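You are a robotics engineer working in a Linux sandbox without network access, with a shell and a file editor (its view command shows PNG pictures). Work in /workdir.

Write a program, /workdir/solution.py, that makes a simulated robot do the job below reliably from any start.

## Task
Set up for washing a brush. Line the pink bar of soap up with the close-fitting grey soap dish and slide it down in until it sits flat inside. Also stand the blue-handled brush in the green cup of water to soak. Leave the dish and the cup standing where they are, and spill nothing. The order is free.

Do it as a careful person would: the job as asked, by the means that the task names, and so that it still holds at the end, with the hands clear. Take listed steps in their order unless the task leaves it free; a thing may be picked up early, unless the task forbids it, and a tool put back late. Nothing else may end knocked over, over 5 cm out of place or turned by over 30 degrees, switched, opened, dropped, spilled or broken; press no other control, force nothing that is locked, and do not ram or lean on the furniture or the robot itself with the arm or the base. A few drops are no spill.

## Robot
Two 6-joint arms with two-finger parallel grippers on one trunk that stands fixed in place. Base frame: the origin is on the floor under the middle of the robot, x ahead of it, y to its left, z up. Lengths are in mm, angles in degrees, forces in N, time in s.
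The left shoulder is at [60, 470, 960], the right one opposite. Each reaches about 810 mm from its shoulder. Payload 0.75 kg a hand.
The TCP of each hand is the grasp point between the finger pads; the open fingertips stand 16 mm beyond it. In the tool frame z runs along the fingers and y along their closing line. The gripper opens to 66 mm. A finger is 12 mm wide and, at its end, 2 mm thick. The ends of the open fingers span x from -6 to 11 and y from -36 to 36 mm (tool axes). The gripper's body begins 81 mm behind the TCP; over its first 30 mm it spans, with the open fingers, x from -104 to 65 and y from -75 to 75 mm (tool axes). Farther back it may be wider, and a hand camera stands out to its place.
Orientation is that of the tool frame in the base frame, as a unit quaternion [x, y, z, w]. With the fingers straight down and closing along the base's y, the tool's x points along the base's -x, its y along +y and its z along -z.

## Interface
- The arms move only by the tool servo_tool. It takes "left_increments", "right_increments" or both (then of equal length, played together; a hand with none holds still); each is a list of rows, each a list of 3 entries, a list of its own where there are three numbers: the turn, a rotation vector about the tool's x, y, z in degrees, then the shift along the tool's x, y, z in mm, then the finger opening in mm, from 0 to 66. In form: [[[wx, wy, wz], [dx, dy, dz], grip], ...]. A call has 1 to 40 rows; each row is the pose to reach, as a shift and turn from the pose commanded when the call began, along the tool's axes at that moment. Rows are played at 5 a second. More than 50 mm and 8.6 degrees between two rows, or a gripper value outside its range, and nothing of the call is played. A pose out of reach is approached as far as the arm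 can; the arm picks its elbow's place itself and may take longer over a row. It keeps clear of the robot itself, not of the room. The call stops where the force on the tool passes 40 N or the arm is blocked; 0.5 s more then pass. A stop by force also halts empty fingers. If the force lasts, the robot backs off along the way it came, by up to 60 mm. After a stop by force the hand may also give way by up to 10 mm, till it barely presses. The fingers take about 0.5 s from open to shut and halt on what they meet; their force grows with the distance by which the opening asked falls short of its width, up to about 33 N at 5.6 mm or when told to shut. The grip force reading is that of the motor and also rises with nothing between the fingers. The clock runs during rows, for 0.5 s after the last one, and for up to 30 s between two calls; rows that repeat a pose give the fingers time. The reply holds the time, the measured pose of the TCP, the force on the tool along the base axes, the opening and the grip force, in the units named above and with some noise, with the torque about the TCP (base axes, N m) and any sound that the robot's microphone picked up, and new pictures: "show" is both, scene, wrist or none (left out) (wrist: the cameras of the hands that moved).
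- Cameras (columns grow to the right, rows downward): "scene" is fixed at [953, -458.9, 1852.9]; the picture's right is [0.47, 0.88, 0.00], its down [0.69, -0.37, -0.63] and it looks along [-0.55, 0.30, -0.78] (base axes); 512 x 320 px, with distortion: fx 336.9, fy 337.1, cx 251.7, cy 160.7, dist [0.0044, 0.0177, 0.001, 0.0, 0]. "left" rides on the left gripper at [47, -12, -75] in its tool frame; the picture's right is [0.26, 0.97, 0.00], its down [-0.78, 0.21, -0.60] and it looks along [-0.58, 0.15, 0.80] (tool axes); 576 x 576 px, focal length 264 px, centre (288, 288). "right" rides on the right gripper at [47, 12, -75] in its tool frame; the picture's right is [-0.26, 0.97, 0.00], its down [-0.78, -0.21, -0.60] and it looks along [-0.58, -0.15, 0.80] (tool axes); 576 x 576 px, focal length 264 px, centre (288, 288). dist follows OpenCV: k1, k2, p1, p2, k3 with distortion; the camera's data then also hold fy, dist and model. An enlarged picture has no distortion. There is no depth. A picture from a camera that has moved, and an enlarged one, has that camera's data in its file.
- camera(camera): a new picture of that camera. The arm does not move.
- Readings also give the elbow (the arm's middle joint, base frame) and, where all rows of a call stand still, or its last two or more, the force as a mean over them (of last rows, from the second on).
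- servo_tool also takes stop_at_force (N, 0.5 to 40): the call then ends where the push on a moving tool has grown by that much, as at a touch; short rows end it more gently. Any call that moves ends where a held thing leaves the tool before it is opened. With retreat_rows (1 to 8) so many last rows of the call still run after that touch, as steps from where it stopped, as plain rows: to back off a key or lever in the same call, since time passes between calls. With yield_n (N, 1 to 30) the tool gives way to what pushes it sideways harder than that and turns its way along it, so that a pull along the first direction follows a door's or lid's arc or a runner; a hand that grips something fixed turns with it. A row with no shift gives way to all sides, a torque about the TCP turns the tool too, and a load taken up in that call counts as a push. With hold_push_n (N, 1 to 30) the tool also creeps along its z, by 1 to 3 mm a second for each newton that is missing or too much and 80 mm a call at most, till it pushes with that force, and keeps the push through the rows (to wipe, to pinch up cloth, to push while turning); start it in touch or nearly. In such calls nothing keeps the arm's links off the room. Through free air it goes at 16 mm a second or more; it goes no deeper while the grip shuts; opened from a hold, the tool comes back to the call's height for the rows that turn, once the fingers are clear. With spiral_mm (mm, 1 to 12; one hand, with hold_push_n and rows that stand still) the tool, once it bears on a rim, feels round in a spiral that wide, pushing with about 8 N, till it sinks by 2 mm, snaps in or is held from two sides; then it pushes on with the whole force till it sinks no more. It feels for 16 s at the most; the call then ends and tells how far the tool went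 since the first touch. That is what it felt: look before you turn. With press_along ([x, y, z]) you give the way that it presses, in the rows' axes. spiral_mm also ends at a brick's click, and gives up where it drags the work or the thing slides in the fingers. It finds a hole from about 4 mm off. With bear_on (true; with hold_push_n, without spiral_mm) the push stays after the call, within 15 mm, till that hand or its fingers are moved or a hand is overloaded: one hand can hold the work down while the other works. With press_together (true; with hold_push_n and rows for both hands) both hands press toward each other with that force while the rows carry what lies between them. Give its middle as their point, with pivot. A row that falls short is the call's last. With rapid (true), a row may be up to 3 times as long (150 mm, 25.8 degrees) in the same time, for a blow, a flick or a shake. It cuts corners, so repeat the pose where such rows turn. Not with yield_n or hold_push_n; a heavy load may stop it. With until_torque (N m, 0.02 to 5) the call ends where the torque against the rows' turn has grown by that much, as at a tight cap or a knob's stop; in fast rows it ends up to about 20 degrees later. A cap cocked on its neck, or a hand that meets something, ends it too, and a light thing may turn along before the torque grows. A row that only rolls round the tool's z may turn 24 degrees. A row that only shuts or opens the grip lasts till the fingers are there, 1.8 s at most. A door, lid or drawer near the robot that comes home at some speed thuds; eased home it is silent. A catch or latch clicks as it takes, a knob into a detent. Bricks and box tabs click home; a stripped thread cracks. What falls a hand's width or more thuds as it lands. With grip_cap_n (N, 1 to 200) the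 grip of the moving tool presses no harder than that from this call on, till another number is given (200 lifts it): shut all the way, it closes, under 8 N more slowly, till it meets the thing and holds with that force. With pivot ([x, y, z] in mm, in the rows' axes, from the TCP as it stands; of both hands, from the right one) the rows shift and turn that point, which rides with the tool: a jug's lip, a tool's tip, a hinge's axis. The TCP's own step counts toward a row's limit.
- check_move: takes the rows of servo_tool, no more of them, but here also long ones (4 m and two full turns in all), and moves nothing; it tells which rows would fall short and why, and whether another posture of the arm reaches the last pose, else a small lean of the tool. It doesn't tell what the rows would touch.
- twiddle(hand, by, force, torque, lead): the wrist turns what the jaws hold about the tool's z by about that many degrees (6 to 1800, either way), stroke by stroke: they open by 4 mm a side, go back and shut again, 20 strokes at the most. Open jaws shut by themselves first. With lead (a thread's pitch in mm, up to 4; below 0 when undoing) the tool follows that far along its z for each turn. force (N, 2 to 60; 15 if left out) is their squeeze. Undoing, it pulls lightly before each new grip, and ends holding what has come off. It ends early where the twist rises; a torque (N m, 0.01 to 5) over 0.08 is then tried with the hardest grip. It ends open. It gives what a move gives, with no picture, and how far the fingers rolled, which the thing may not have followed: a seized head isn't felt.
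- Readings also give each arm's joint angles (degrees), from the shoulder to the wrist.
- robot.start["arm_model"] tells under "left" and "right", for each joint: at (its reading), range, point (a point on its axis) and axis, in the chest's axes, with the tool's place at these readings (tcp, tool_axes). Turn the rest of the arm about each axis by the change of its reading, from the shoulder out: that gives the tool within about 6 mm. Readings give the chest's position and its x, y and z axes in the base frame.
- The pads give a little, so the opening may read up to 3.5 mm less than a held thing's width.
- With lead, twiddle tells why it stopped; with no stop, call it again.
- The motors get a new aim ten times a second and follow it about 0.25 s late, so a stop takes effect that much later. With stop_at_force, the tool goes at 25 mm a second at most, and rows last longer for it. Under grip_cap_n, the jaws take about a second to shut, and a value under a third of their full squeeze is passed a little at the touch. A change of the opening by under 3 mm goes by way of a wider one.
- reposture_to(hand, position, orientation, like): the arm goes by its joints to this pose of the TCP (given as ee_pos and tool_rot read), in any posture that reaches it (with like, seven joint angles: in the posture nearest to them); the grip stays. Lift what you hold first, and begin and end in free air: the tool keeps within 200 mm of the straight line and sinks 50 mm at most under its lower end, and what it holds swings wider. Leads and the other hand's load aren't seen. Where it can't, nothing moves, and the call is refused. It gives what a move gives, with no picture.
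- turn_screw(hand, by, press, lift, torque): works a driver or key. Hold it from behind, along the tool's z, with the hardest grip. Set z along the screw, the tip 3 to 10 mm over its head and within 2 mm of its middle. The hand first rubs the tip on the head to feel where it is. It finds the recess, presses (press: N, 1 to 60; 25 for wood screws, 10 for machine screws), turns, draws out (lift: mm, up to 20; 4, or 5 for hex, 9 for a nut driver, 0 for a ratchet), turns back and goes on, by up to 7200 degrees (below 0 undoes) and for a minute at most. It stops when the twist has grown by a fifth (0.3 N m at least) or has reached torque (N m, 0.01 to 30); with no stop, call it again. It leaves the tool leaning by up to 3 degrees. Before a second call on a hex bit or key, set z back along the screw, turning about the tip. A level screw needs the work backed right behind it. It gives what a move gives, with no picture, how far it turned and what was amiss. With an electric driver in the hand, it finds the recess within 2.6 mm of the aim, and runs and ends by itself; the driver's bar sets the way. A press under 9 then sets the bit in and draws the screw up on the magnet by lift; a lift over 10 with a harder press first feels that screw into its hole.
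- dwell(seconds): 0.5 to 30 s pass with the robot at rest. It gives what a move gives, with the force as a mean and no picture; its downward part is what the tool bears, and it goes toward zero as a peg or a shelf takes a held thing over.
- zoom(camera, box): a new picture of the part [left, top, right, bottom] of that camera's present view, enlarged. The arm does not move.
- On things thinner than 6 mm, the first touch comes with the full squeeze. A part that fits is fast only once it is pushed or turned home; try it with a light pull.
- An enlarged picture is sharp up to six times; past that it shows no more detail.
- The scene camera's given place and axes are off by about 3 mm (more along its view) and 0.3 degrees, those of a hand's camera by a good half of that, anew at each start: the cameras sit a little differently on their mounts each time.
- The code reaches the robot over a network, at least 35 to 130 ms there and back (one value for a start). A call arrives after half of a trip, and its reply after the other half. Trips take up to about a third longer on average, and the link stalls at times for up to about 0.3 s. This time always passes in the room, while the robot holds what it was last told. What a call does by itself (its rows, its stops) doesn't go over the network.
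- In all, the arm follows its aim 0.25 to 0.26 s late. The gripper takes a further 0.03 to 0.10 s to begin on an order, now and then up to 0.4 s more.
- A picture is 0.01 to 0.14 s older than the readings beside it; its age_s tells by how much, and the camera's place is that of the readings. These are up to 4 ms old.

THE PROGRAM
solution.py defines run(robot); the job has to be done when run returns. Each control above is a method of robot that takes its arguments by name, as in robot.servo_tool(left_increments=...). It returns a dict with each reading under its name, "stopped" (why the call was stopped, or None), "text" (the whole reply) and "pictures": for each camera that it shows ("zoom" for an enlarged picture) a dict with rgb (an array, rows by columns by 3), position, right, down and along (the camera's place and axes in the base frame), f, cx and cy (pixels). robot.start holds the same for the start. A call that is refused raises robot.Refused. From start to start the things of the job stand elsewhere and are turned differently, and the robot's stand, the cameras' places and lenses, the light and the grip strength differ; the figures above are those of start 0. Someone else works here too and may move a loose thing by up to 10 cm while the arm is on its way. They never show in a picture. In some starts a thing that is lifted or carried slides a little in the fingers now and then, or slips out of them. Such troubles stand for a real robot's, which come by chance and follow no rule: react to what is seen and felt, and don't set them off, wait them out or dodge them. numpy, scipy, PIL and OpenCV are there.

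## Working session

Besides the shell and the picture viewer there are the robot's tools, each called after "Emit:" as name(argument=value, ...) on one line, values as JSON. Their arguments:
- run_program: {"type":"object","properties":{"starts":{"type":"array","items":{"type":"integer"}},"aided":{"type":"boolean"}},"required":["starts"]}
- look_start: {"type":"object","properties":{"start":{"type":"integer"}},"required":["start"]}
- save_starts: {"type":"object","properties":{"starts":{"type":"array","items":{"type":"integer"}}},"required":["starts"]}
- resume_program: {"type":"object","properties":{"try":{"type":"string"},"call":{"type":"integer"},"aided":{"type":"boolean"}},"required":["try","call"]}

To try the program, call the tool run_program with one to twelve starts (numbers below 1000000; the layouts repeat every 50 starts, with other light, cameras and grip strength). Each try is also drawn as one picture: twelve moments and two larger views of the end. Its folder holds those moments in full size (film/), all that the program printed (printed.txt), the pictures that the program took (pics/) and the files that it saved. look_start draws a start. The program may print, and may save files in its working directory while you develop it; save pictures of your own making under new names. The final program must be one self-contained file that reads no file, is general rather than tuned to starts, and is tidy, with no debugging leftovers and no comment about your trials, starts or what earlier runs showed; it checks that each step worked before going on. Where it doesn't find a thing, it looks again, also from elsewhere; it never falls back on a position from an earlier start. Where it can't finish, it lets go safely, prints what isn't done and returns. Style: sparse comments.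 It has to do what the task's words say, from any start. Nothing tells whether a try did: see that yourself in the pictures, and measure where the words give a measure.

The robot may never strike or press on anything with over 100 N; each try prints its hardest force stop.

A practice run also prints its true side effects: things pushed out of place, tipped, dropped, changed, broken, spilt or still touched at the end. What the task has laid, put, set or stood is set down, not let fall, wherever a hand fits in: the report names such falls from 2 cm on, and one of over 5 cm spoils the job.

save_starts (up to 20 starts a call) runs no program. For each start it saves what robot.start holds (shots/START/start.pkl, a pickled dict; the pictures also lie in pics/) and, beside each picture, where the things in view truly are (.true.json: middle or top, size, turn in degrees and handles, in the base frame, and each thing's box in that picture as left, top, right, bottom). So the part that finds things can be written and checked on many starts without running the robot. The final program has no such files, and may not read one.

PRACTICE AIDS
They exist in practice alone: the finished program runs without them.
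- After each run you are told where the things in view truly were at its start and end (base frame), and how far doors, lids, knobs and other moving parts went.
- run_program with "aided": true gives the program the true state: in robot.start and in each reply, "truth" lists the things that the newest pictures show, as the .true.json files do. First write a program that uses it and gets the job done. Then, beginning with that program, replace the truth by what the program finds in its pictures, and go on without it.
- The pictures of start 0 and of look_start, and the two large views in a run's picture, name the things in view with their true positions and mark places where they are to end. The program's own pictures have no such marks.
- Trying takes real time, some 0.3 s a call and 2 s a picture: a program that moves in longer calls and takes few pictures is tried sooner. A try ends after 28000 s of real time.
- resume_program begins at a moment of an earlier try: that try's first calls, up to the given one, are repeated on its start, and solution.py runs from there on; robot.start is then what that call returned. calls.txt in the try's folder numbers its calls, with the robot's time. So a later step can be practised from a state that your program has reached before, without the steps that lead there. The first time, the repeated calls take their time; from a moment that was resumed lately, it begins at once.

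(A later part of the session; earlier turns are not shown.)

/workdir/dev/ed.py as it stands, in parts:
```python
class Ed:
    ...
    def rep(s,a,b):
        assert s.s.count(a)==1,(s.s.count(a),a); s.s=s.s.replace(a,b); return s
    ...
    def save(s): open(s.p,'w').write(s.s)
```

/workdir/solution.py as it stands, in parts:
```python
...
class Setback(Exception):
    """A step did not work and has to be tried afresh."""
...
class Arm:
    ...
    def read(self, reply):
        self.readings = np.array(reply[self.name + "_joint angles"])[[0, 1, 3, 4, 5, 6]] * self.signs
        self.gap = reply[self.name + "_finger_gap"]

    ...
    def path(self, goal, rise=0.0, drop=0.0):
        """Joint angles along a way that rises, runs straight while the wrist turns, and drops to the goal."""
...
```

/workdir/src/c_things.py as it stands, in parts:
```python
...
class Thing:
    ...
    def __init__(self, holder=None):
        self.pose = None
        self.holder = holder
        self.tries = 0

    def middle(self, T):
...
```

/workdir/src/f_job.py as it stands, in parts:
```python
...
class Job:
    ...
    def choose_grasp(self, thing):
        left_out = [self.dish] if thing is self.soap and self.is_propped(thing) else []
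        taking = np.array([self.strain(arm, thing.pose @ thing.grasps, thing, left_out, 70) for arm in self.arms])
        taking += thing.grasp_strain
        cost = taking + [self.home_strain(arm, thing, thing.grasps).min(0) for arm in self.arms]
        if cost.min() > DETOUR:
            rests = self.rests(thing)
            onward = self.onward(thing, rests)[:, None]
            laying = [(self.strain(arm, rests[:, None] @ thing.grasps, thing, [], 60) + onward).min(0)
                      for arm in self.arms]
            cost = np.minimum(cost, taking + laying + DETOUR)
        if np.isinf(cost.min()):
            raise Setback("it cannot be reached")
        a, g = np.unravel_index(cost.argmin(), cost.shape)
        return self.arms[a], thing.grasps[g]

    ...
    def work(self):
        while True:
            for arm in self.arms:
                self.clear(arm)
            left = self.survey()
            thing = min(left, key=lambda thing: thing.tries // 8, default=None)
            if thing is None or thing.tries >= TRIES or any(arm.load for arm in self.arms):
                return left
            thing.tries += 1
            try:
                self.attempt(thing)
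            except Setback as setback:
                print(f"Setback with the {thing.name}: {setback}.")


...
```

```bash
cd /workdir && cat src/d_map.py src/e_arm.py
```

```text
# ---------------------------------------------------------------- the table as a map

def specks(view, grid):
    """The fine marks on the bare table as seen from straight above, and where they are valid."""
    solid = morph(np.minimum.reduce(view.tone) < 0.55, cv2.MORPH_OPEN, 5)
    solid |= morph(Soap.colour(*view.tone), cv2.MORPH_OPEN, 21)
    solid = morph(solid, cv2.MORPH_CLOSE, 15) | view.hidden | (1 - view.table)
    uv = view.project(grid)
    du, dv = np.gradient(uv, axis=0), np.gradient(uv, axis=1)
    area = np.abs(du[..., 0] * dv[..., 1] - du[..., 1] * dv[..., 0])
    sharp = area > 0.4 * np.maximum(norm(du, axis=-1), norm(dv, axis=-1))
    valid = (sharp & (sample(1 - morph(solid, cv2.MORPH_DILATE, 9), uv) > 0)).astype(np.float32)
    image = sample(np.log(blur(view.rgb, 0.6) + 8), uv) * valid[..., None]
    fine, wide = (blur(image, sigma) / (blur(valid, sigma)[..., None] + 1e-4) for sigma in (1, 5))
    marks = (fine - wide) * valid[..., None]
    return np.tanh((2 * marks - marks.mean(2, keepdims=True)) / 0.06), valid


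class TableMap:
    """The table's marks at 1 mm a pixel."""
    CORNER, SIZE, WINDOW = np.array([130, -720]), np.array([800, 1440]), 560
    LEEWAY = np.array([4, 4, 4, 10, 10, 8.0])

    def __init__(self):
        cells = np.moveaxis(np.indices(self.SIZE), 0, -1) + self.CORNER
        self.grid = np.dstack([cells, np.full(self.SIZE, TABLE)])
        self.total = np.zeros(self.grid.shape, np.float32)
        self.weight = np.zeros(self.SIZE, np.float32)

    def window(self, middle):
        i, j = np.clip(middle[:2] - self.CORNER - self.WINDOW / 2, 0, self.SIZE - self.WINDOW).astype(int)
        return np.s_[i:i + self.WINDOW, j:j + self.WINDOW]

    def add(self, view):
        window = self.window(view.on_plane(view.size / 2, TABLE))
        marks, valid = specks(view, self.grid[window])
        weight = valid * blur(valid, 3) ** 4
        self.total[window] += marks * weight[..., None]
        self.weight[window] += weight

    def room(self, points):
        """How far the points lie inside the bare part of the table."""
        depth = cv2.distanceTransform(morph(self.weight > 0, cv2.MORPH_CLOSE, 11), cv2.DIST_L2, 3)
        return sample(depth, (points[..., :2] - self.CORNER)[..., ::-1])

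    def matches(self, view, window, search, half, least):
        """Pixels of the view, the map's points that look like them, and the likeness."""
        grid = self.grid[window]
        marks, valid = specks(view, grid)
        valid = morph(valid, cv2.MORPH_ERODE, 7)
        corners = cv2.cornerMinEigenVal(marks.mean(2) + (marks[..., 0] - marks[..., 2]) / 2, 9, 3) * valid
        peaks = np.argwhere((corners == cv2.dilate(corners, np.ones((17, 17)))) & (corners > 2e-3))
        pad, side = search + half, 2 * half + 1
        border = (pad, pad), (pad, pad), (0, 0)
        marks = np.pad(marks * valid[..., None], border)
        known = np.pad(self.total[window] / (self.weight[window][..., None] + 1e-6), border)
        energy = cv2.boxFilter((known * known).sum(2), -1, (side, side), normalize=False)[half:, half:]
        found = []
        for i, j in peaks[np.argsort(-corners[tuple(peaks.T)])][:120]:
            patch = marks[i + search:i + search + side, j + search:j + search + side]
            score = cv2.matchTemplate(known[i:i + 2 * pad + 1, j:j + 2 * pad + 1], patch, cv2.TM_CCORR)
            score /= np.sqrt((energy[i:i + 2 * search + 1, j:j + 2 * search + 1] + 2) * (patch * patch).sum())
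            u, v = np.unravel_index(score.argmax(), score.shape)
            if score[u, v] > least and min(u, v) > 0 and max(u, v) < 2 * search:
                moved = [u + peak_offset(*score[u - 1:u + 2, v]), v + peak_offset(*score[u, v - 1:v + 2])]
                found.append([*view.project(grid[i, j]), *(grid[i, j, :2] + moved - search), score[u, v]])
        found = np.reshape(found, (-1, 5))
        return found[:, :2], found[:, 2:4], found[:, 4]

    def locate(self, view, tool, mount):
        """The tool's true pose from the picture of its camera, or None if the picture doesn't tell."""
        ahead = view.on_plane(view.size * [0.5, 0.3], TABLE) - view.pose[:3, 3]
        window = self.window(view.pose[:3, 3] + ahead * min(1, 250 / norm(ahead[:2])))

        def misses(x):
            view.pose = nudge(tool, x) @ mount
            return (view.on_plane(pixels, TABLE)[:, :2] - points).ravel() * 2

        pixels, points, likeness = self.matches(view, window, 50, 20, 0.3)
        if len(pixels) < 4:
            return None
        r = misses(np.zeros(6)).reshape(-1, 2) / 3
        J = np.stack([misses(step).reshape(-1, 2) / 3 - r for step in np.eye(6)], -1) * self.LEEWAY
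        trios = np.random.default_rng(0).integers(len(r), size=(1500, 3))
        A, b = J[trios].reshape(-1, 6, 6), r[trios].reshape(-1, 6, 1)
        At = np.swapaxes(A, 1, 2)
        y = -np.linalg.solve(At @ A + np.eye(6), At @ b)[..., 0]
        left = norm(r + np.einsum("nij,kj->kni", J, y), axis=-1)
        best = (np.exp(-(left / 2.3) ** 2) @ likeness - 0.05 * (y * y).sum(1)).argmax()
        pixels, points = pixels[left[best] < 3.3], points[left[best] < 3.3]
        x = robust_fit(misses, self.LEEWAY, y[best] * self.LEEWAY, scale=4)[0]
        for search, half in ((6, 12), (3, 9)):
            view.pose = nudge(tool, x) @ mount
            pixels, points, _ = self.matches(view, window, search, half, 0.55)
            if len(pixels) < 6:
                return None
            x, doubt = robust_fit(misses, self.LEEWAY, x)
        agreeing = (norm(misses(x).reshape(-1, 2), axis=1) < 2).sum()
        return nudge(tool, x) if agreeing >= 8 and doubt[3:].max() < 2 else None


# ---------------------------------------------------------------- arms

UPPER_ARM, FOREARM, HAND = np.array([59.55, 0, 300]), np.array([0, 0, 300.0]), 199.7
JOINT_LIMITS = np.array([[-110, -80, 25, -165, 12, -172], [110, 68, 165, 165, 123, 172]])
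PARKED = np.array([0, -19.8, 90.7, 0, 109.1, 0])
RAIL = np.array([*product((-20, 22), np.linspace(-75, 75, 9), (-81, -97, -113)), *product((-20, 22), (-35, 35), [-135])])
BRACKET = np.array([[x, y, z] for x, z in ((-104, -93), (-83, -101), (-62, -110), (-118, -122), (-30, -120), (-85, -138))
                    for y in (-23, 0, 23)])
CAMERA = np.array(list(product((44, 64), (-22, 22), (-73, -92))))
BODY = np.vstack([RAIL, BRACKET, CAMERA])
# The open fingers' edges as the camera sees them, projected on the plane of the tips.
NEAR_FINGER = np.array([[4.4, 46.4], [8.9, 33], [-1.4, 33], [-19.4, 39.1]])
FAR_FINGER = np.array([[4.3, 51.4], [8.9, 33], [-1.4, 33], [-20.7, 46.1]])


def finger(gap, side):
    sections = (16, 5.2, 2), (4, 7.6, 7), (-9, 10.2, 12.5), (-29, 14.2, 22), (-48, 21, 38), (-78, 20, 40)
    return np.array([[3 + s * half, side * (gap / 2 + t * thick), z]
                     for z, half, thick in sections for s in (-1, 1) for t in (0, 1)])


class Arm:
    """`readings` and `aim` are joint angles as read and commanded; with `offsets` they become the true ones, `q`."""

    def __init__(self, robot, name):
        self.robot, self.name = robot, name
        self.side = 1 if name == "left" else -1
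        self.signs = np.array([-1, 1, 1, -1, 1, -1]) if name == "left" else np.ones(6)
        self.offsets, self.displacement, self.drift = np.zeros(6), np.zeros(3), np.zeros((2, 6))
        self.grip, self.load, self.grasp = 66.0, None, None
        self.reach = 580.0
        self.read(robot.start)
        self.aim = self.readings - self.lag(self.q).mean(0)
        self.mount = self.calibrate(View(robot.start["pictures"][name]))

    def read(self, reply):
        self.readings = np.array(reply[self.name + "_joint angles"])[[0, 1, 3, 4, 5, 6]] * self.signs
        self.gap = reply[self.name + "_finger_gap"]

    @property
    def q(self):
        return self.readings + self.offsets

    @property
    def shoulder(self):
        return self.displacement + [60, 470 * self.side, 960]

    @property
    def pose(self):
        return self.frames(self.q)[2]

    def frames(self, q):
        q = np.moveaxis(q, -1, 0)
        elbow = shift(self.shoulder) @ turn("z", q[0]) @ turn("y", q[1]) @ shift(UPPER_ARM)
        wrist = elbow @ turn("y", q[2]) @ shift(FOREARM)
        return elbow, wrist, wrist @ turn("z", q[3]) @ turn("y", q[4]) @ turn("z", q[5]) @ shift(0, 0, HAND)

    def adjust_to(self, true):
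        """Explain the tool's true pose by offsets of the joints and of the shoulder's place in the map."""
        def misses(x):
            return 20 * change_between(shift(x[6:]) @ self.frames(self.q + x[:6])[2], true)

        x = robust_fit(misses, np.array([0.6, 0.6, 0.8, 2, 2, 2, 5, 5, 2]), scale=1e3)[0]
        self.offsets, self.displacement = self.offsets + x[:6], self.displacement + x[6:]

    def slack(self, q):
        """How far each joint is from its limits."""
        return np.minimum(q - self.offsets - JOINT_LIMITS[0], JOINT_LIMITS[1] + self.offsets - q)

    def bend_to(self, points, link):
        """The first three joint angles that bring the end of `link`, fixed to the forearm, to the points."""
        def pitch(v):
            return np.degrees(np.arctan2(v[..., 0], v[..., 2]))

        p = points - self.shoulder
        out = np.sqrt(np.maximum(p[..., 0] ** 2 + p[..., 1] ** 2 - link[..., 1] ** 2, 1))
        a, b = norm(UPPER_ARM), np.hypot(link[..., 0], link[..., 2])
        bend = np.degrees(np.arccos(np.clip((out ** 2 + p[..., 2] ** 2 - a * a - b * b) / (2 * a * b), -1, 1)))
        elbow = np.maximum(bend + pitch(UPPER_ARM) - pitch(link), 31)
        end = UPPER_ARM + (turn("y", elbow)[..., :3, :3] @ link[..., None])[..., 0]
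        return np.stack([heading(p) - np.degrees(np.arctan2(link[..., 1], out)),
                         np.degrees(np.arctan2(out, p[..., 2])) - pitch(end), elbow], -1)

    def solve(self, T):
        """Joint angles for tool poses, and how far the tool has to lean about its pads to reach them."""
        pads, length = T @ shift(0, 0, 10), HAND + 10
        out, z = pads[..., :3, 3] - self.shoulder, pads[..., :3, 2]
        far = norm(out, axis=-1)
        cos = (far * far + length * length - self.reach ** 2) / (2 * far * length)
        lean = np.maximum(angle(out, z) - np.degrees(np.arccos(np.clip(cos, -1, 1))), 0)
        axis = np.cross(z, out)
        axis *= (lean / (norm(axis, axis=-1) + 1e-9))[..., None]
        lift = np.minimum(lean, 16)[..., None] * 0.4 * UP
        wrist = nudge(pads, np.concatenate([axis, lift], -1)) @ shift(0, 0, -length)
        q = self.bend_to(wrist[..., :3, 3], FOREARM)
        M = turn("y", -q[..., 1] - q[..., 2]) @ turn("z", -q[..., 0]) @ wrist
        rest = np.stack([np.arctan2(M[..., 1, 2], M[..., 0, 2]), np.arccos(np.clip(M[..., 2, 2], -1, 1)),
                         np.arctan2(M[..., 2, 1], -M[..., 2, 0])], -1)
        return np.concatenate([q, np.degrees(rest)], -1), np.where(cos < 1, lean, 90)

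    def joints_for(self, T):
        q, lean = self.solve(T)
        if lean > 35 or self.slack(q).min() < 0:
            raise Setback("a pose is out of reach")
        return q

    def miss(self, T):
        """How far the fingers are from where they would be at the pose T."""
        return (self.frames(self.joints_for(T))[2] - self.pose)[:3] @ [3, 0, 10, 1]

    def path(self, goal, rise=0.0, drop=0.0):
        """Joint angles along a way that rises, runs straight while the wrist turns, and drops to the goal."""
        a, b = self.frames(np.array([self.q, goal]))[2][:, :3, 3]
        t = np.linspace(0, 1, 61)[:, None]
        points = np.vstack([a + rise * UP * t[:-1:3], (a + rise * UP) * (1 - t) + (b + drop * UP) * t,
                            b + drop * UP * (1 - t[3::3])])
        wrist = self.q[3:] + np.r_[np.zeros(20), t[:, 0], np.ones(20)][:, None] * (goal - self.q)[3:]
        link = FOREARM + (turn("z", wrist[:, 0]) @ turn("y", wrist[:, 1]))[:, :3, 2] * HAND
        return np.hstack([self.bend_to(points, link), wrist])

    def lag(self, q):
        """Where friction and weight leave the joints, against their aim, after turning down and up."""
        _, wrist, tool = (norm(T[:2, 3] - self.shoulder[:2]) for T in self.frames(q))
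        return self.drift + [[0.15, 0.4 + 0.003 * wrist + 0.0017 * tool, 0.95, 0.27, 0.27, 0.27],
                             [-0.15, 0.2, -0.15, -0.27, -0.27, -0.27]]

    def send(self, aims):
        base = inv(self.frames(self.aim)[2])
        steps = [change_between(np.eye(4), base @ T) for T in self.frames(aims)[2]]
        rows = [[step[:3].tolist(), step[3:].tolist(), float(self.grip)] for step in steps]
        self.command(self.robot.servo_tool, aims[-1], **{self.name + "_increments": rows}, show="none")

    def command(self, control, aim, **arguments):
        try:
            reply = control(**arguments)
        except self.robot.Refused as refusal:
            raise Setback(f"a move was refused ({refusal})")
        self.read(reply)
        self.aim = aim
        if reply["stopped"]:
            self.drift[:] = 0
            self.aim = self.readings - self.lag(self.q).mean(0)
            if self.q[2] < 56:  # the straighter the elbow, the more the joints' friction reads as a force
                self.reach = max(self.reach - 7, 560)
        if self.load and self.gap < self.load.widths[0]:
            self.load = None
            raise Setback("it slipped out")
        if reply["stopped"]:
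            raise Setback(f"the arm stopped ({reply['stopped']})")

    def follow(self, path, step=25.0):
        """Run along joint angles, leading each joint by its lag."""
        aims, at, way = [self.aim], self.q, np.zeros(6, int)
        for q in path:
            moving = np.abs(q - at) > 0.06
            way = np.where(moving, q > at, way)
            at = np.where(moving, q, at)
            aims.append(np.where(moving, q - self.offsets - self.lag(q)[way, range(6)], aims[-1]))
        aims, moved = np.array(aims), at != self.q
        poses = self.frames(aims)[2]
        strides = np.array([change_between(A, B) for A, B in zip(poses, poses[1:])])
        run = np.r_[0, np.cumsum(np.maximum(norm(strides[:, :3], axis=1) / 6.5, norm(strides[:, 3:], axis=1) / step))]
        marks = np.linspace(0, run[-1], int(run[-1]) + 2)
        last = marks[-1] - marks[-2]
        marks = np.r_[marks[1:-1], run[-1] - last * np.array([0.4, 0.1, 0, 0])]
        rows = np.column_stack([np.interp(marks, run, column) for column in aims.T])
        for part in np.array_split(rows, len(rows) // 25 + 1):
            self.send(part)
        surprise = self.readings - self.aim - self.lag(self.q)[way, range(6)]
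        self.drift[way, range(6)] += 0.7 * np.clip(surprise, -0.8, 0.8) * moved

    def settle(self, goal, within, tries):
        for _ in range(tries):
            miss = change_between(self.pose, self.frames(goal)[2])
            if max(norm(miss[:3]), norm(miss[3:])) < within:
                break
            self.follow(self.path(goal))

    def move(self, T, step=12.0, tries=2):
        """Go straight to the pose T nearby."""
        goal = self.joints_for(T)
        if np.abs(goal - self.q).max() > 60:
            raise Setback("the wrist would have to flip")
        self.follow(self.path(goal), step)
        self.settle(goal, 1.6, tries)

    def set_grip(self, grip):
        self.grip = grip
        self.send(np.tile(self.aim, (5, 1)))

    def reposture(self, aim):
        """Go by the joints, after which the aim is known exactly."""
        T = self.frames(aim)[2]
        self.drift[:] = 0
        self.command(self.robot.reposture_to, aim, hand=self.name, position=(T[:3, 3] - self.displacement).tolist(),
                     orientation=Rotation.from_matrix(T[:3, :3]).as_quat().tolist(),
                     like=np.insert(aim * self.signs, 2, 0).tolist())

    def links(self, q):
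        """Points on the axis of the wrist and the forearm."""
        elbow, wrist, tool = self.frames(q)
        forearm = np.linspace(wrist[..., :3, 3], elbow[..., :3, 3], 6, axis=-2)
        return np.concatenate([carry(tool, np.array([[0, 0, -160.0]])), forearm], -2)

    def hide_in(self, view, beyond):
        """Mark the parts of this arm that lie in front of the point `beyond`."""
        cube = np.array(list(product((-32, 32), repeat=3)))
        links = self.links(self.q)[:, None] + cube
        parts = [carry(self.pose, part) for part in (finger(self.gap, -1), finger(self.gap, 1), RAIL, BRACKET, CAMERA)]
        for part in parts + [np.vstack(links[:2]), np.vstack(links[1:])]:
            if view.mm_per_pixel(part.mean(0)) < view.mm_per_pixel(beyond):
                view.hide(part)

    def picture(self):
        view = View(self.robot.camera(camera=self.name)["pictures"][self.name])
        view.pose = self.pose @ self.mount
        for side in (-1, 1):
            for part in (finger(self.gap, side)[:16], finger(self.gap, side)[12:]):
                view.hide(carry(self.pose, part))
        return view

    def calibrate(self, view):
        """The camera's pose on the hand, from the open fingertips in its picture."""
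        view.pose = inv(self.pose) @ view.pose
        view.pose[:3, 3] = 47.1, -12.5 * self.side, -75.9
        points, normals = [], []
        for corners, side in ((NEAR_FINGER, -self.side), (FAR_FINGER, self.side)):
            corners = np.column_stack([corners * [1, side], np.full(4, 15.5)])
            uv = view.project(corners)
            for k in range(3):
                normal = (uv[k + 1] - uv[k])[::-1] * [1, -1]
                points += list(np.linspace(corners[k], corners[k + 1], 12)[2:-2])
                normals += [normal / norm(normal) * np.sign(normal @ (uv[k] - uv.mean(0)))] * 8
        points, normals = np.array(points), np.array(normals)

        def misses(x):
            return ((view.project(points - x) - edges) * normals).sum(1)

        x = np.zeros(3)
        for reach in (14, 4):
            edges = find_edges(-view.tone[1], view.project(points - x), normals, reach)[0]
            x = robust_fit(misses, np.ones(3), x, scale=reach / 4)[0]
        agreeing = (np.abs(misses(x)) < 1.5).mean()
        return shift(x) @ view.pose if agreeing > 0.7 and norm(x) < 9 else view.pose
```

```bash
cd /workdir && cp -r src dev/src_v3 && cat dev/ed.py && python - <<'E'
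import sys
sys.path.insert(0,'dev')
from ed import Ed
e=Ed('c_things.py')
e.rep("        self.tries = 0\n","        self.tries = self.blocked = 0\n")
e.save()
e=Ed('f_job.py')
e.rep("""        if np.isinf(cost.min()):
            raise Setback("it cannot be reached")
""","""        if np.isinf(cost.min()):
            thing.blocked += 1
            raise Setback("it cannot be reached")
""")
e.rep("key=lambda thing: thing.tries // 8, default=None)","key=lambda thing: (thing.tries // 8, thing.blocked), default=None)")
e.save()
E
./build.sh && python -c "import ast;ast.parse(open('solution.py').read())" && cat dev/wrap.py
```

```text
class Ed:
    def __init__(s,p): s.p='/workdir/src/'+p; s.s=open(s.p).read()
    def rep(s,a,b):
        assert s.s.count(a)==1,(s.s.count(a),a); s.s=s.s.replace(a,b); return s
    def between(s,a,b,new):
        assert s.s.count(a)==1,(s.s.count(a),a); i=s.s.index(a); j=s.s.index(b,i); s.s=s.s[:i]+new+s.s[j:]; return s
    def save(s): open(s.p,'w').write(s.s)


# ================= DEV ONLY
import pickle, time, traceback
np.set_printoptions(precision=1, suppress=True, linewidth=200, floatmode='fixed')
class Spy:
    def __init__(s, robot):
        s._r = robot; s.start = robot.start; s.Refused = robot.Refused; s.log = [('start', {}, s.pack(robot.start))]
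    def pack(s, r):
        r = dict(r)
        r['pictures'] = {k: dict(p, rgb=cv2.imencode('.png', p['rgb'])[1]) for k, p in r.get('pictures', {}).items()}
        return r
    def __getattr__(s, name):
        def f(**k):
            try: r = getattr(s._r, name)(**k)
            except s.Refused as e:
                s.log.append((name, k, str(e))); raise
            if not type(s._r).__name__ == 'Fake': s.log.append((name, k, s.pack(r)))
            N[0] += 1
            if r.get('stopped'): print('   STOPPED', N[0], r['stopped'])
            LAST.update({a: b for a, b in r.items() if a != 'pictures'})
            return r
        return f
N = [0]; LAST = {}; QUIET = [0]; HOOK = []
def pose_s(T):
    return f"{T[:3,3]} yaw {heading(T[:3,0]):.1f} pitch {np.degrees(np.arcsin(np.clip(-T[2,0],-1,1))):.1f} roll {np.degrees(np.arcsin(np.clip(T[2,1],-1,1))):.1f}"
def patch(cls, name, after):
    orig = getattr(cls, name)
    def f(s, *a, **k):
        t0 = time.time(); r = orig(s, *a, **k); after(s, r, time.time() - t0, *a, **k); return r
    setattr(cls, name, f)
_det = Thing.detect
def det(s, view):
    QUIET[0] += 1
    try: r = _det(s, view)
    finally: QUIET[0] -= 1
    if r: print(f'   #{N[0]} detect {s.name}', [(round(float(m), 2), T[:2, 3].round().tolist(), round(heading(T[:3, 0]))) for m, T in r])
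    for h in HOOK: h('detect', s, [view], [T for m, T in r])
    return r
Thing.detect = det
def a_fit(s, r, dt, views, guess, *a, **k):
    if QUIET[0] or (r[1] == 0 and len(a) and a[0][2] == 18): return
    print(f'   #{N[0]} fit {s.name} v{len(views)} sup {r[1]:.2f} vis {r[2]:.2f} {pose_s(r[0])} d {change_between(np.eye(4), inv(guess) @ r[0])}')
    for h in HOOK: h('fit', s, views, [r[0]])
patch(Thing, 'fit', a_fit)
patch(Job, 'hand_view', lambda s, r, dt, arm: print(f'   #{N[0]} hand {arm.name} located {r[1]} off {arm.offsets} {arm.displacement} at {arm.pose[:3,3]} {dt:.1f}s'))
def a_follow(s, r, dt, path, *a, **k):
    print(f'   #{N[0]} t{LAST["clock"]} follow {s.name} miss {change_between(s.frames(path[-1])[2], s.pose)} lag {np.array2string(s.readings - s.aim, precision=2)} q {s.q} F {norm(LAST[s.name + "_wrist_force"]):.0f} gap {s.gap}')
patch(Arm, 'follow', a_follow)
patch(Arm, 'set_grip', lambda s, r, dt, g: print(f'   #{N[0]} grip {s.name} {g} gap {s.gap} force {LAST[s.name + "_finger_force"]}'))
patch(Job, 'choose_grasp', lambda s, r, dt, th: print(f'#{N[0]} GRASP {th.name} {r[0].name} tilt {np.degrees(np.arcsin(-r[1][2,0])):.0f} at {pose_s(th.pose)} {dt:.1f}s'))
patch(Job, 'choose_rest', lambda s, r, dt, *a, **k: print(f'#{N[0]} REST {pose_s(r[0])} cost {r[1]:.1f} {dt:.1f}s'))
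patch(Job, 'pick', lambda s, r, dt, th: print(f'#{N[0]} PICKED {th.name} gap {r.gap}'))
patch(Job, 'look_at_load', lambda s, r, dt, arm: print(f'   #{N[0]} inhand {pose_s(turn("y",180) @ inv(arm.grasp))}'))
patch(Job, 'release', lambda s, r, dt, *a: print(f'#{N[0]} RELEASED'))
patch(Job, 'find_in_holder', lambda s, r, dt, th, *v: r and print(f'#{N[0]} HOME? {th.name} {th.is_home()}', pose_s(inv(th.holder.pose) @ th.pose)))
_run = run
def run(robot):
    import io, contextlib
    spy = Spy(robot); t0 = time.process_time(); out = io.StringIO(); real = type(robot).__name__ != 'Fake'
    try:
        with contextlib.redirect_stdout(out):
            try: _run(spy)
            except Exception: print(traceback.format_exc())
    finally:
        text = out.getvalue()
        if real:
            pickle.dump(spy.log, open('log.pkl', 'wb')); open('dev.txt', 'w').write(text)
            print('\n'.join(l[:110] for l in text.splitlines() if l[:1] not in ' #')[-500:])
            print('cpu', round(time.process_time() - t0), 'calls', N[0])
        else: print(text)
```

Emit:
run_program(starts=[1,2,3,5,7,9,10,12,18,19,20,11])

```text
start 1: the program ran to its end; ended at 118 s after 102 calls; force stops 0; side effects: none; picture: runs/018_start1/film.png
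truly, at the start (base frame, mm): brush soap middle [563.0, -288.0, 875.0], turned -6.0 degrees; soap dish top [538.0, -132.0, 870.0], turned -61.0 degrees; blue flat brush middle [400.0, -2.0, 866.0], turned -70.0 degrees; mixing cup middle [472.0, 303.0, 910.0], turned -165.0 degrees; blue flat brush bristles middle [437.0, -100.0, 864.0], turned to 0.4 degrees (shut 0.0, open 55.0); soap dish middle [538.0, -132.0, 872.0], turned -61.0 degrees
truly, at the end (base frame, mm): brush soap middle [535.0, -132.0, 884.0], turned 115.0 degrees; soap dish top [537.0, -132.0, 870.0], turned -61.0 degrees; blue flat brush middle [465.0, 271.0, 972.0], turned 77.0 degrees; mixing cup middle [472.0, 303.0, 910.0], turned -165.0 degrees
truly, parts that move: blue flat brush bristles turns from 0 (shut) to 55 (open) degrees: 0.4 at the start, 0 to 0.5 on the way, 0.5 at the end; wide flat brush bristles turns from 0 (shut) to 55 (open) degrees: 0.6 at the start, 0.6 to 0.6 on the way, 0.6 at the end; mist bottle button slides from 0 (shut) to 6 (open) mm: -0 at the start, -0 to -0 on the way, -0 at the end
Done: the soap lies in the dish and the brush stands in the cup.
cpu 13 calls 102

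start 2: the program ran to its end; ended at 128 s after 104 calls; force stops 0; side effects: none; picture: runs/018_start2/film.png
truly, at the start (base frame, mm): brush soap middle [457.0, -263.0, 875.0], turned 29.0 degrees; soap dish top [529.0, -86.0, 870.0], turned -139.0 degrees; blue flat brush middle [487.0, 33.0, 866.0], turned -168.0 degrees; mixing cup middle [520.0, 174.0, 910.0], turned -138.0 degrees; blue flat brush bristles middle [384.0, 11.0, 864.0], turned to 0.4 degrees (shut 0.0, open 55.0); soap dish middle [529.0, -86.0, 872.0], turned -139.0 degrees
truly, at the end (base frame, mm): brush soap middle [529.0, -86.0, 884.0], turned 41.0 degrees; soap dish top [529.0, -86.0, 870.0], turned -139.0 degrees; blue flat brush middle [520.0, 141.0, 973.0], turned 87.0 degrees; mixing cup middle [520.0, 174.0, 910.0], turned -138.0 degrees
truly, parts that move: blue flat brush bristles turns from 0 (shut) to 55 (open) degrees: 0.4 at the start, 0 to 0.5 on the way, 0.5 at the end; wide flat brush bristles turns from 0 (shut) to 55 (open) degrees: 0.6 at the start, 0.6 to 0.6 on the way, 0.6 at the end
Done: the soap lies in the dish and the brush stands in the cup.
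cpu 13 calls 104

start 3: the program ran to its end; ended at 173 s after 139 calls; force stops 0; side effects: none; picture: runs/018_start3/film.png
truly, at the start (base frame, mm): brush soap middle [437.0, -225.0, 875.0], turned -174.0 degrees; soap dish top [522.0, -4.0, 870.0], turned -97.0 degrees; blue flat brush middle [432.0, 129.0, 866.0], turned 22.0 degrees; mixing cup middle [438.0, 237.0, 910.0], turned -14.0 degrees; blue flat brush bristles middle [529.0, 169.0, 864.0], turned to 0.4 degrees (shut 0.0, open 55.0); soap dish middle [522.0, -4.0, 872.0], turned -97.0 degrees
truly, at the end (base frame, mm): brush soap middle [522.0, -5.0, 884.0], turned -99.0 degrees; soap dish top [522.0, -4.0, 870.0], turned -97.0 degrees; blue flat brush middle [425.0, 207.0, 972.0], turned 69.0 degrees; mixing cup middle [438.0, 237.0, 910.0], turned -14.0 degrees
truly, parts that move: blue flat brush bristles turns from 0 (shut) to 55 (open) degrees: 0.4 at the start, -8.8 to 0.4 on the way, 0.4 at the end; wide flat brush bristles turns from 0 (shut) to 55 (open) degrees: 0.6 at the start, 0.6 to 0.6 on the way, 0.6 at the end
Setback with the soap: it slipped out.
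Setback with the soap: the soap is not where it was.
Done: the soap lies in the dish and the brush stands in the cup.
cpu 17 calls 139

start 5: the program ran to its end; ended at 203 s after 167 calls; force stops 0; side effects: none; picture: runs/018_start5/film.png
truly, at the start (base frame, mm): brush soap middle [422.0, -210.0, 875.0], turned 1.0 degrees; soap dish top [456.0, -32.0, 870.0], turned -124.0 degrees; blue flat brush middle [432.0, 232.0, 866.0], turned -126.0 degrees; mixing cup middle [557.0, 167.0, 910.0], turned -104.0 degrees; blue flat brush bristles middle [371.0, 147.0, 864.0], turned to 0.4 degrees (shut 0.0, open 55.0); soap dish middle [456.0, -32.0, 872.0], turned -124.0 degrees
truly, at the end (base frame, mm): brush soap middle [460.0, -21.0, 884.0], turned 59.0 degrees; soap dish top [462.0, -23.0, 870.0], turned -122.0 degrees; blue flat brush middle [562.0, 134.0, 972.0], turned 99.0 degrees; mixing cup middle [557.0, 167.0, 910.0], turned -104.0 degrees
truly, parts that move: blue flat brush bristles turns from 0 (shut) to 55 (open) degrees: 0.4 at the start, -7.5 to 0.5 on the way, 0.5 at the end; wide flat brush bristles turns from 0 (shut) to 55 (open) degrees: 0.6 at the start, 0.6 to 0.6 on the way, 0.6 at the end
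Setback with the soap: it slipped out.
Setback with the soap: the fingers did not get round it.
Setback with the soap: the fingers did not get round it.
Done: the soap lies in the dish and the brush stands in the cup.
cpu 19 calls 167

start 7: the program ran to its end; ended at 129 s after 114 calls; force stops 0; side effects: none; picture: runs/018_start7/film.png
truly, at the start (base frame, mm): brush soap middle [510.0, -222.0, 875.0], turned 87.0 degrees; soap dish top [461.0, -47.0, 870.0], turned 148.0 degrees; blue flat brush middle [388.0, 292.0, 866.0], turned -76.0 degrees; mixing cup middle [531.0, 249.0, 910.0], turned 53.0 degrees; blue flat brush bristles middle [413.0, 190.0, 864.0], turned to 0.4 degrees (shut 0.0, open 55.0); soap dish middle [461.0, -47.0, 872.0], turned 148.0 degrees; wide flat brush middle [620.0, -448.0, 866.0], turned 83.0 degrees
truly, at the end (base frame, mm): brush soap middle [461.0, -45.0, 884.0], turned -36.0 degrees; soap dish top [461.0, -47.0, 870.0], turned 148.0 degrees; blue flat brush middle [535.0, 216.0, 973.0], turned 96.0 degrees; mixing cup middle [531.0, 249.0, 910.0], turned 53.0 degrees; wide flat brush middle [620.0, -448.0, 866.0], turned 83.0 degrees
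truly, parts that move: blue flat brush bristles turns from 0 (shut) to 55 (open) degrees: 0.4 at the start, -4.8 to 0.4 on the way, 0.3 at the end; wide flat brush bristles turns from 0 (shut) to 55 (open) degrees: 0.6 at the start, 0.6 to 0.6 on the way, 0.6 at the end; mist bottle button slides from 0 (shut) to 6 (open) mm: -0 at the start, -0 to -0 on the way, -0 at the end
Setback with the soap: the soap is not where it was.
Done: the soap lies in the dish and the brush stands in the cup.
cpu 15 calls 114

start 9: the program ran to its end; ended at 153 s after 122 calls; force stops 0; side effects: none; picture: runs/018_start9/film.png
truly, at the start (base frame, mm): brush soap middle [457.0, -349.0, 875.0], turned 163.0 degrees; soap dish top [428.0, -146.0, 870.0], turned -169.0 degrees; blue flat brush middle [468.0, -13.0, 866.0], turned 163.0 degrees; mixing cup middle [507.0, 128.0, 910.0], turned -130.0 degrees; soap dish middle [428.0, -146.0, 872.0], turned -169.0 degrees; blue flat brush bristles middle [368.0, 18.0, 864.0], turned to 0.4 degrees (shut 0.0, open 55.0)
truly, at the end (base frame, mm): brush soap middle [429.0, -144.0, 884.0], turned 9.0 degrees; soap dish top [428.0, -146.0, 870.0], turned -169.0 degrees; blue flat brush middle [540.0, 127.0, 972.0], turned 178.0 degrees; mixing cup middle [507.0, 128.0, 910.0], turned -130.0 degrees
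truly, parts that move: blue flat brush bristles turns from 0 (shut) to 55 (open) degrees: 0.4 at the start, 0 to 0.4 on the way, 0.2 at the end; wide flat brush bristles turns from 0 (shut) to 55 (open) degrees: 0.6 at the start, 0.6 to 0.6 on the way, 0.6 at the end
Setback with the brush: it slipped out.
Done: the soap lies in the dish and the brush stands in the cup.
cpu 16 calls 122

start 10: the program ran to its end; ended at 109 s after 102 calls; force stops 0; side effects: none; picture: runs/018_start10/film.png
truly, at the start (base frame, mm): brush soap middle [394.0, -358.0, 875.0], turned 84.0 degrees; soap dish top [437.0, -177.0, 870.0], turned 137.0 degrees; blue flat brush middle [364.0, 51.0, 866.0], turned -71.0 degrees; mixing cup middle [522.0, 223.0, 910.0], turned -81.0 degrees; blue flat brush bristles middle [398.0, -49.0, 864.0], turned to 0.4 degrees (shut 0.0, open 55.0); soap dish middle [437.0, -177.0, 872.0], turned 137.0 degrees
truly, at the end (base frame, mm): brush soap middle [437.0, -179.0, 884.0], turned 137.0 degrees; soap dish top [437.0, -177.0, 870.0], turned 137.0 degrees; blue flat brush middle [524.0, 190.0, 973.0], turned 89.0 degrees; mixing cup middle [522.0, 223.0, 910.0], turned -81.0 degrees; soap dish middle [437.0, -177.0, 872.0], turned 137.0 degrees; wide flat brush middle [620.0, -548.0, 866.0], turned 83.0 degrees; wide flat brush bristles middle [633.0, -434.0, 866.0], turned to 0.6 degrees (shut 0.0, open 55.0)
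truly, parts that move: blue flat brush bristles turns from 0 (shut) to 55 (open) degrees: 0.4 at the start, 0 to 0.4 on the way, 0.3 at the end; wide flat brush bristles turns from 0 (shut) to 55 (open) degrees: 0.6 at the start, 0.6 to 0.6 on the way, 0.6 at the end
Done: the soap lies in the dish and the brush stands in the cup.
cpu 16 calls 102

start 12: the program ran to its end; ended at 117 s after 105 calls; force stops 0; side effects: none; picture: runs/018_start12/film.png
truly, at the start (base frame, mm): brush soap middle [458.0, -185.0, 875.0], turned -164.0 degrees; soap dish top [500.0, -70.0, 870.0], turned 0.0 degrees; blue flat brush middle [501.0, 59.0, 866.0], turned 147.0 degrees; mixing cup middle [542.0, 326.0, 910.0], turned -148.0 degrees; blue flat brush bristles middle [412.0, 115.0, 864.0], turned to 0.4 degrees (shut 0.0, open 55.0); soap dish middle [500.0, -70.0, 872.0], turned 0.0 degrees
truly, at the end (base frame, mm): brush soap middle [499.0, -70.0, 884.0], turned 178.0 degrees; soap dish top [500.0, -70.0, 870.0], turned 0.0 degrees; blue flat brush middle [570.0, 343.0, 972.0], turned -150.0 degrees; mixing cup middle [542.0, 326.0, 910.0], turned -148.0 degrees; wide flat brush middle [620.0, -498.0, 866.0], turned 83.0 degrees
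truly, parts that move: blue flat brush bristles turns from 0 (shut) to 55 (open) degrees: 0.4 at the start, 0 to 0.5 on the way, 0.5 at the end; wide flat brush bristles turns from 0 (shut) to 55 (open) degrees: 0.6 at the start, 0.6 to 0.6 on the way, 0.6 at the end
Done: the soap lies in the dish and the brush stands in the cup.
cpu 12 calls 105

start 18: the program ran to its end; ended at 108 s after 98 calls; force stops 0; side effects: none; picture: runs/018_start18/film.png
truly, at the start (base frame, mm): brush soap middle [426.0, -217.0, 875.0], turned -122.0 degrees; soap dish top [568.0, -50.0, 870.0], turned 86.0 degrees; blue flat brush middle [470.0, 115.0, 866.0], turned 137.0 degrees; mixing cup middle [506.0, 309.0, 910.0], turned 12.0 degrees; blue flat brush bristles middle [392.0, 186.0, 864.0], turned to 0.4 degrees (shut 0.0, open 55.0); soap dish middle [568.0, -50.0, 872.0], turned 86.0 degrees
truly, at the end (base frame, mm): brush soap middle [570.0, -50.0, 884.0], turned -94.0 degrees; soap dish top [568.0, -50.0, 870.0], turned 86.0 degrees; blue flat brush middle [498.0, 277.0, 972.0], turned 78.0 degrees; mixing cup middle [506.0, 309.0, 910.0], turned 12.0 degrees
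truly, parts that move: blue flat brush bristles turns from 0 (shut) to 55 (open) degrees: 0.4 at the start, -0.6 to 0.4 on the way, 0.4 at the end; wide flat brush bristles turns from 0 (shut) to 55 (open) degrees: 0.6 at the start, 0.6 to 0.6 on the way, 0.6 at the end
Done: the soap lies in the dish and the brush stands in the cup.
cpu 12 calls 98

start 19: the program ran to its end; ended at 130 s after 110 calls; force stops 0; side effects: none; picture: runs/018_start19/film.png
truly, at the start (base frame, mm): brush soap middle [472.0, -228.0, 875.0], turned -104.0 degrees; soap dish top [484.0, -30.0, 870.0], turned -148.0 degrees; blue flat brush middle [336.0, 231.0, 866.0], turned -86.0 degrees; mixing cup middle [483.0, 249.0, 910.0], turned -90.0 degrees; blue flat brush bristles middle [343.0, 127.0, 864.0], turned to 0.4 degrees (shut 0.0, open 55.0); soap dish middle [484.0, -30.0, 872.0], turned -148.0 degrees
truly, at the end (base frame, mm): brush soap middle [484.0, -30.0, 884.0], turned -150.0 degrees; soap dish top [484.0, -30.0, 870.0], turned -148.0 degrees; blue flat brush middle [484.0, 216.0, 972.0], turned 93.0 degrees; mixing cup middle [483.0, 249.0, 910.0], turned -90.0 degrees; wide flat brush middle [620.0, -498.0, 866.0], turned 83.0 degrees
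truly, parts that move: blue flat brush bristles turns from 0 (shut) to 55 (open) degrees: 0.4 at the start, -2 to 0.4 on the way, 0.4 at the end; wide flat brush bristles turns from 0 (shut) to 55 (open) degrees: 0.6 at the start, 0.6 to 0.6 on the way, 0.6 at the end
Setback with the soap: the soap is not where it was.
Done: the soap lies in the dish and the brush stands in the cup.
cpu 16 calls 110

start 20: the program ran to its end; ended at 147 s after 128 calls; force stops 0; side effects: none; picture: runs/018_start20/film.png
truly, at the start (base frame, mm): brush soap middle [552.0, -392.0, 875.0], turned -19.0 degrees; soap dish top [533.0, -176.0, 870.0], turned -64.0 degrees; blue flat brush middle [456.0, 120.0, 866.0], turned -118.0 degrees; mixing cup middle [589.0, 363.0, 910.0], turned 60.0 degrees; blue flat brush bristles middle [407.0, 27.0, 864.0], turned to 0.4 degrees (shut 0.0, open 55.0); soap dish middle [533.0, -176.0, 872.0], turned -64.0 degrees
truly, at the end (base frame, mm): brush soap middle [531.0, -175.0, 884.0], turned 113.0 degrees; soap dish top [533.0, -176.0, 870.0], turned -64.0 degrees; blue flat brush middle [600.0, 332.0, 972.0], turned 109.0 degrees; mixing cup middle [589.0, 363.0, 910.0], turned 60.0 degrees
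truly, parts that move: blue flat brush bristles turns from 0 (shut) to 55 (open) degrees: 0.4 at the start, 0 to 0.4 on the way, 0.3 at the end; wide flat brush bristles turns from 0 (shut) to 55 (open) degrees: 0.6 at the start, 0.6 to 0.6 on the way, 0.6 at the end; mist bottle button slides from 0 (shut) to 6 (open) mm: -0 at the start, -0 to -0 on the way, -0 at the end
Setback with the soap: the soap is not where it was.
Done: the soap lies in the dish and the brush stands in the cup.
cpu 15 calls 128

start 11: the program ran to its end; ended at 184 s after 154 calls; force stops 0; side effects: none; picture: runs/018_start11/film.png
truly, at the start (base frame, mm): brush soap middle [590.0, -365.0, 875.0], turned -58.0 degrees; soap dish top [612.0, 2.0, 870.0], turned -53.0 degrees; blue flat brush middle [473.0, 17.0, 866.0], turned 78.0 degrees; mixing cup middle [605.0, 164.0, 910.0], turned -74.0 degrees; blue flat brush bristles middle [495.0, 120.0, 864.0], turned to 0.4 degrees (shut 0.0, open 55.0); soap dish middle [612.0, 2.0, 872.0], turned -53.0 degrees
truly, at the end (base frame, mm): brush soap middle [612.0, 8.0, 884.0], turned -51.0 degrees; soap dish top [609.0, 2.0, 870.0], turned -50.0 degrees; blue flat brush middle [626.0, 138.0, 972.0], turned 129.0 degrees; mixing cup middle [605.0, 164.0, 910.0], turned -74.0 degrees
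truly, parts that move: blue flat brush bristles turns from 0 (shut) to 55 (open) degrees: 0.4 at the start, -0.1 to 0.5 on the way, 0.5 at the end; wide flat brush bristles turns from 0 (shut) to 55 (open) degrees: 0.6 at the start, 0.6 to 0.6 on the way, 0.6 at the end; mist bottle button slides from 0 (shut) to 6 (open) mm: -0 at the start, -0 to -0 on the way, -0 at the end
Setback with the soap: it cannot be reached.
Done: the soap lies in the dish and the brush stands in the cup.
cpu 27 calls 154
```

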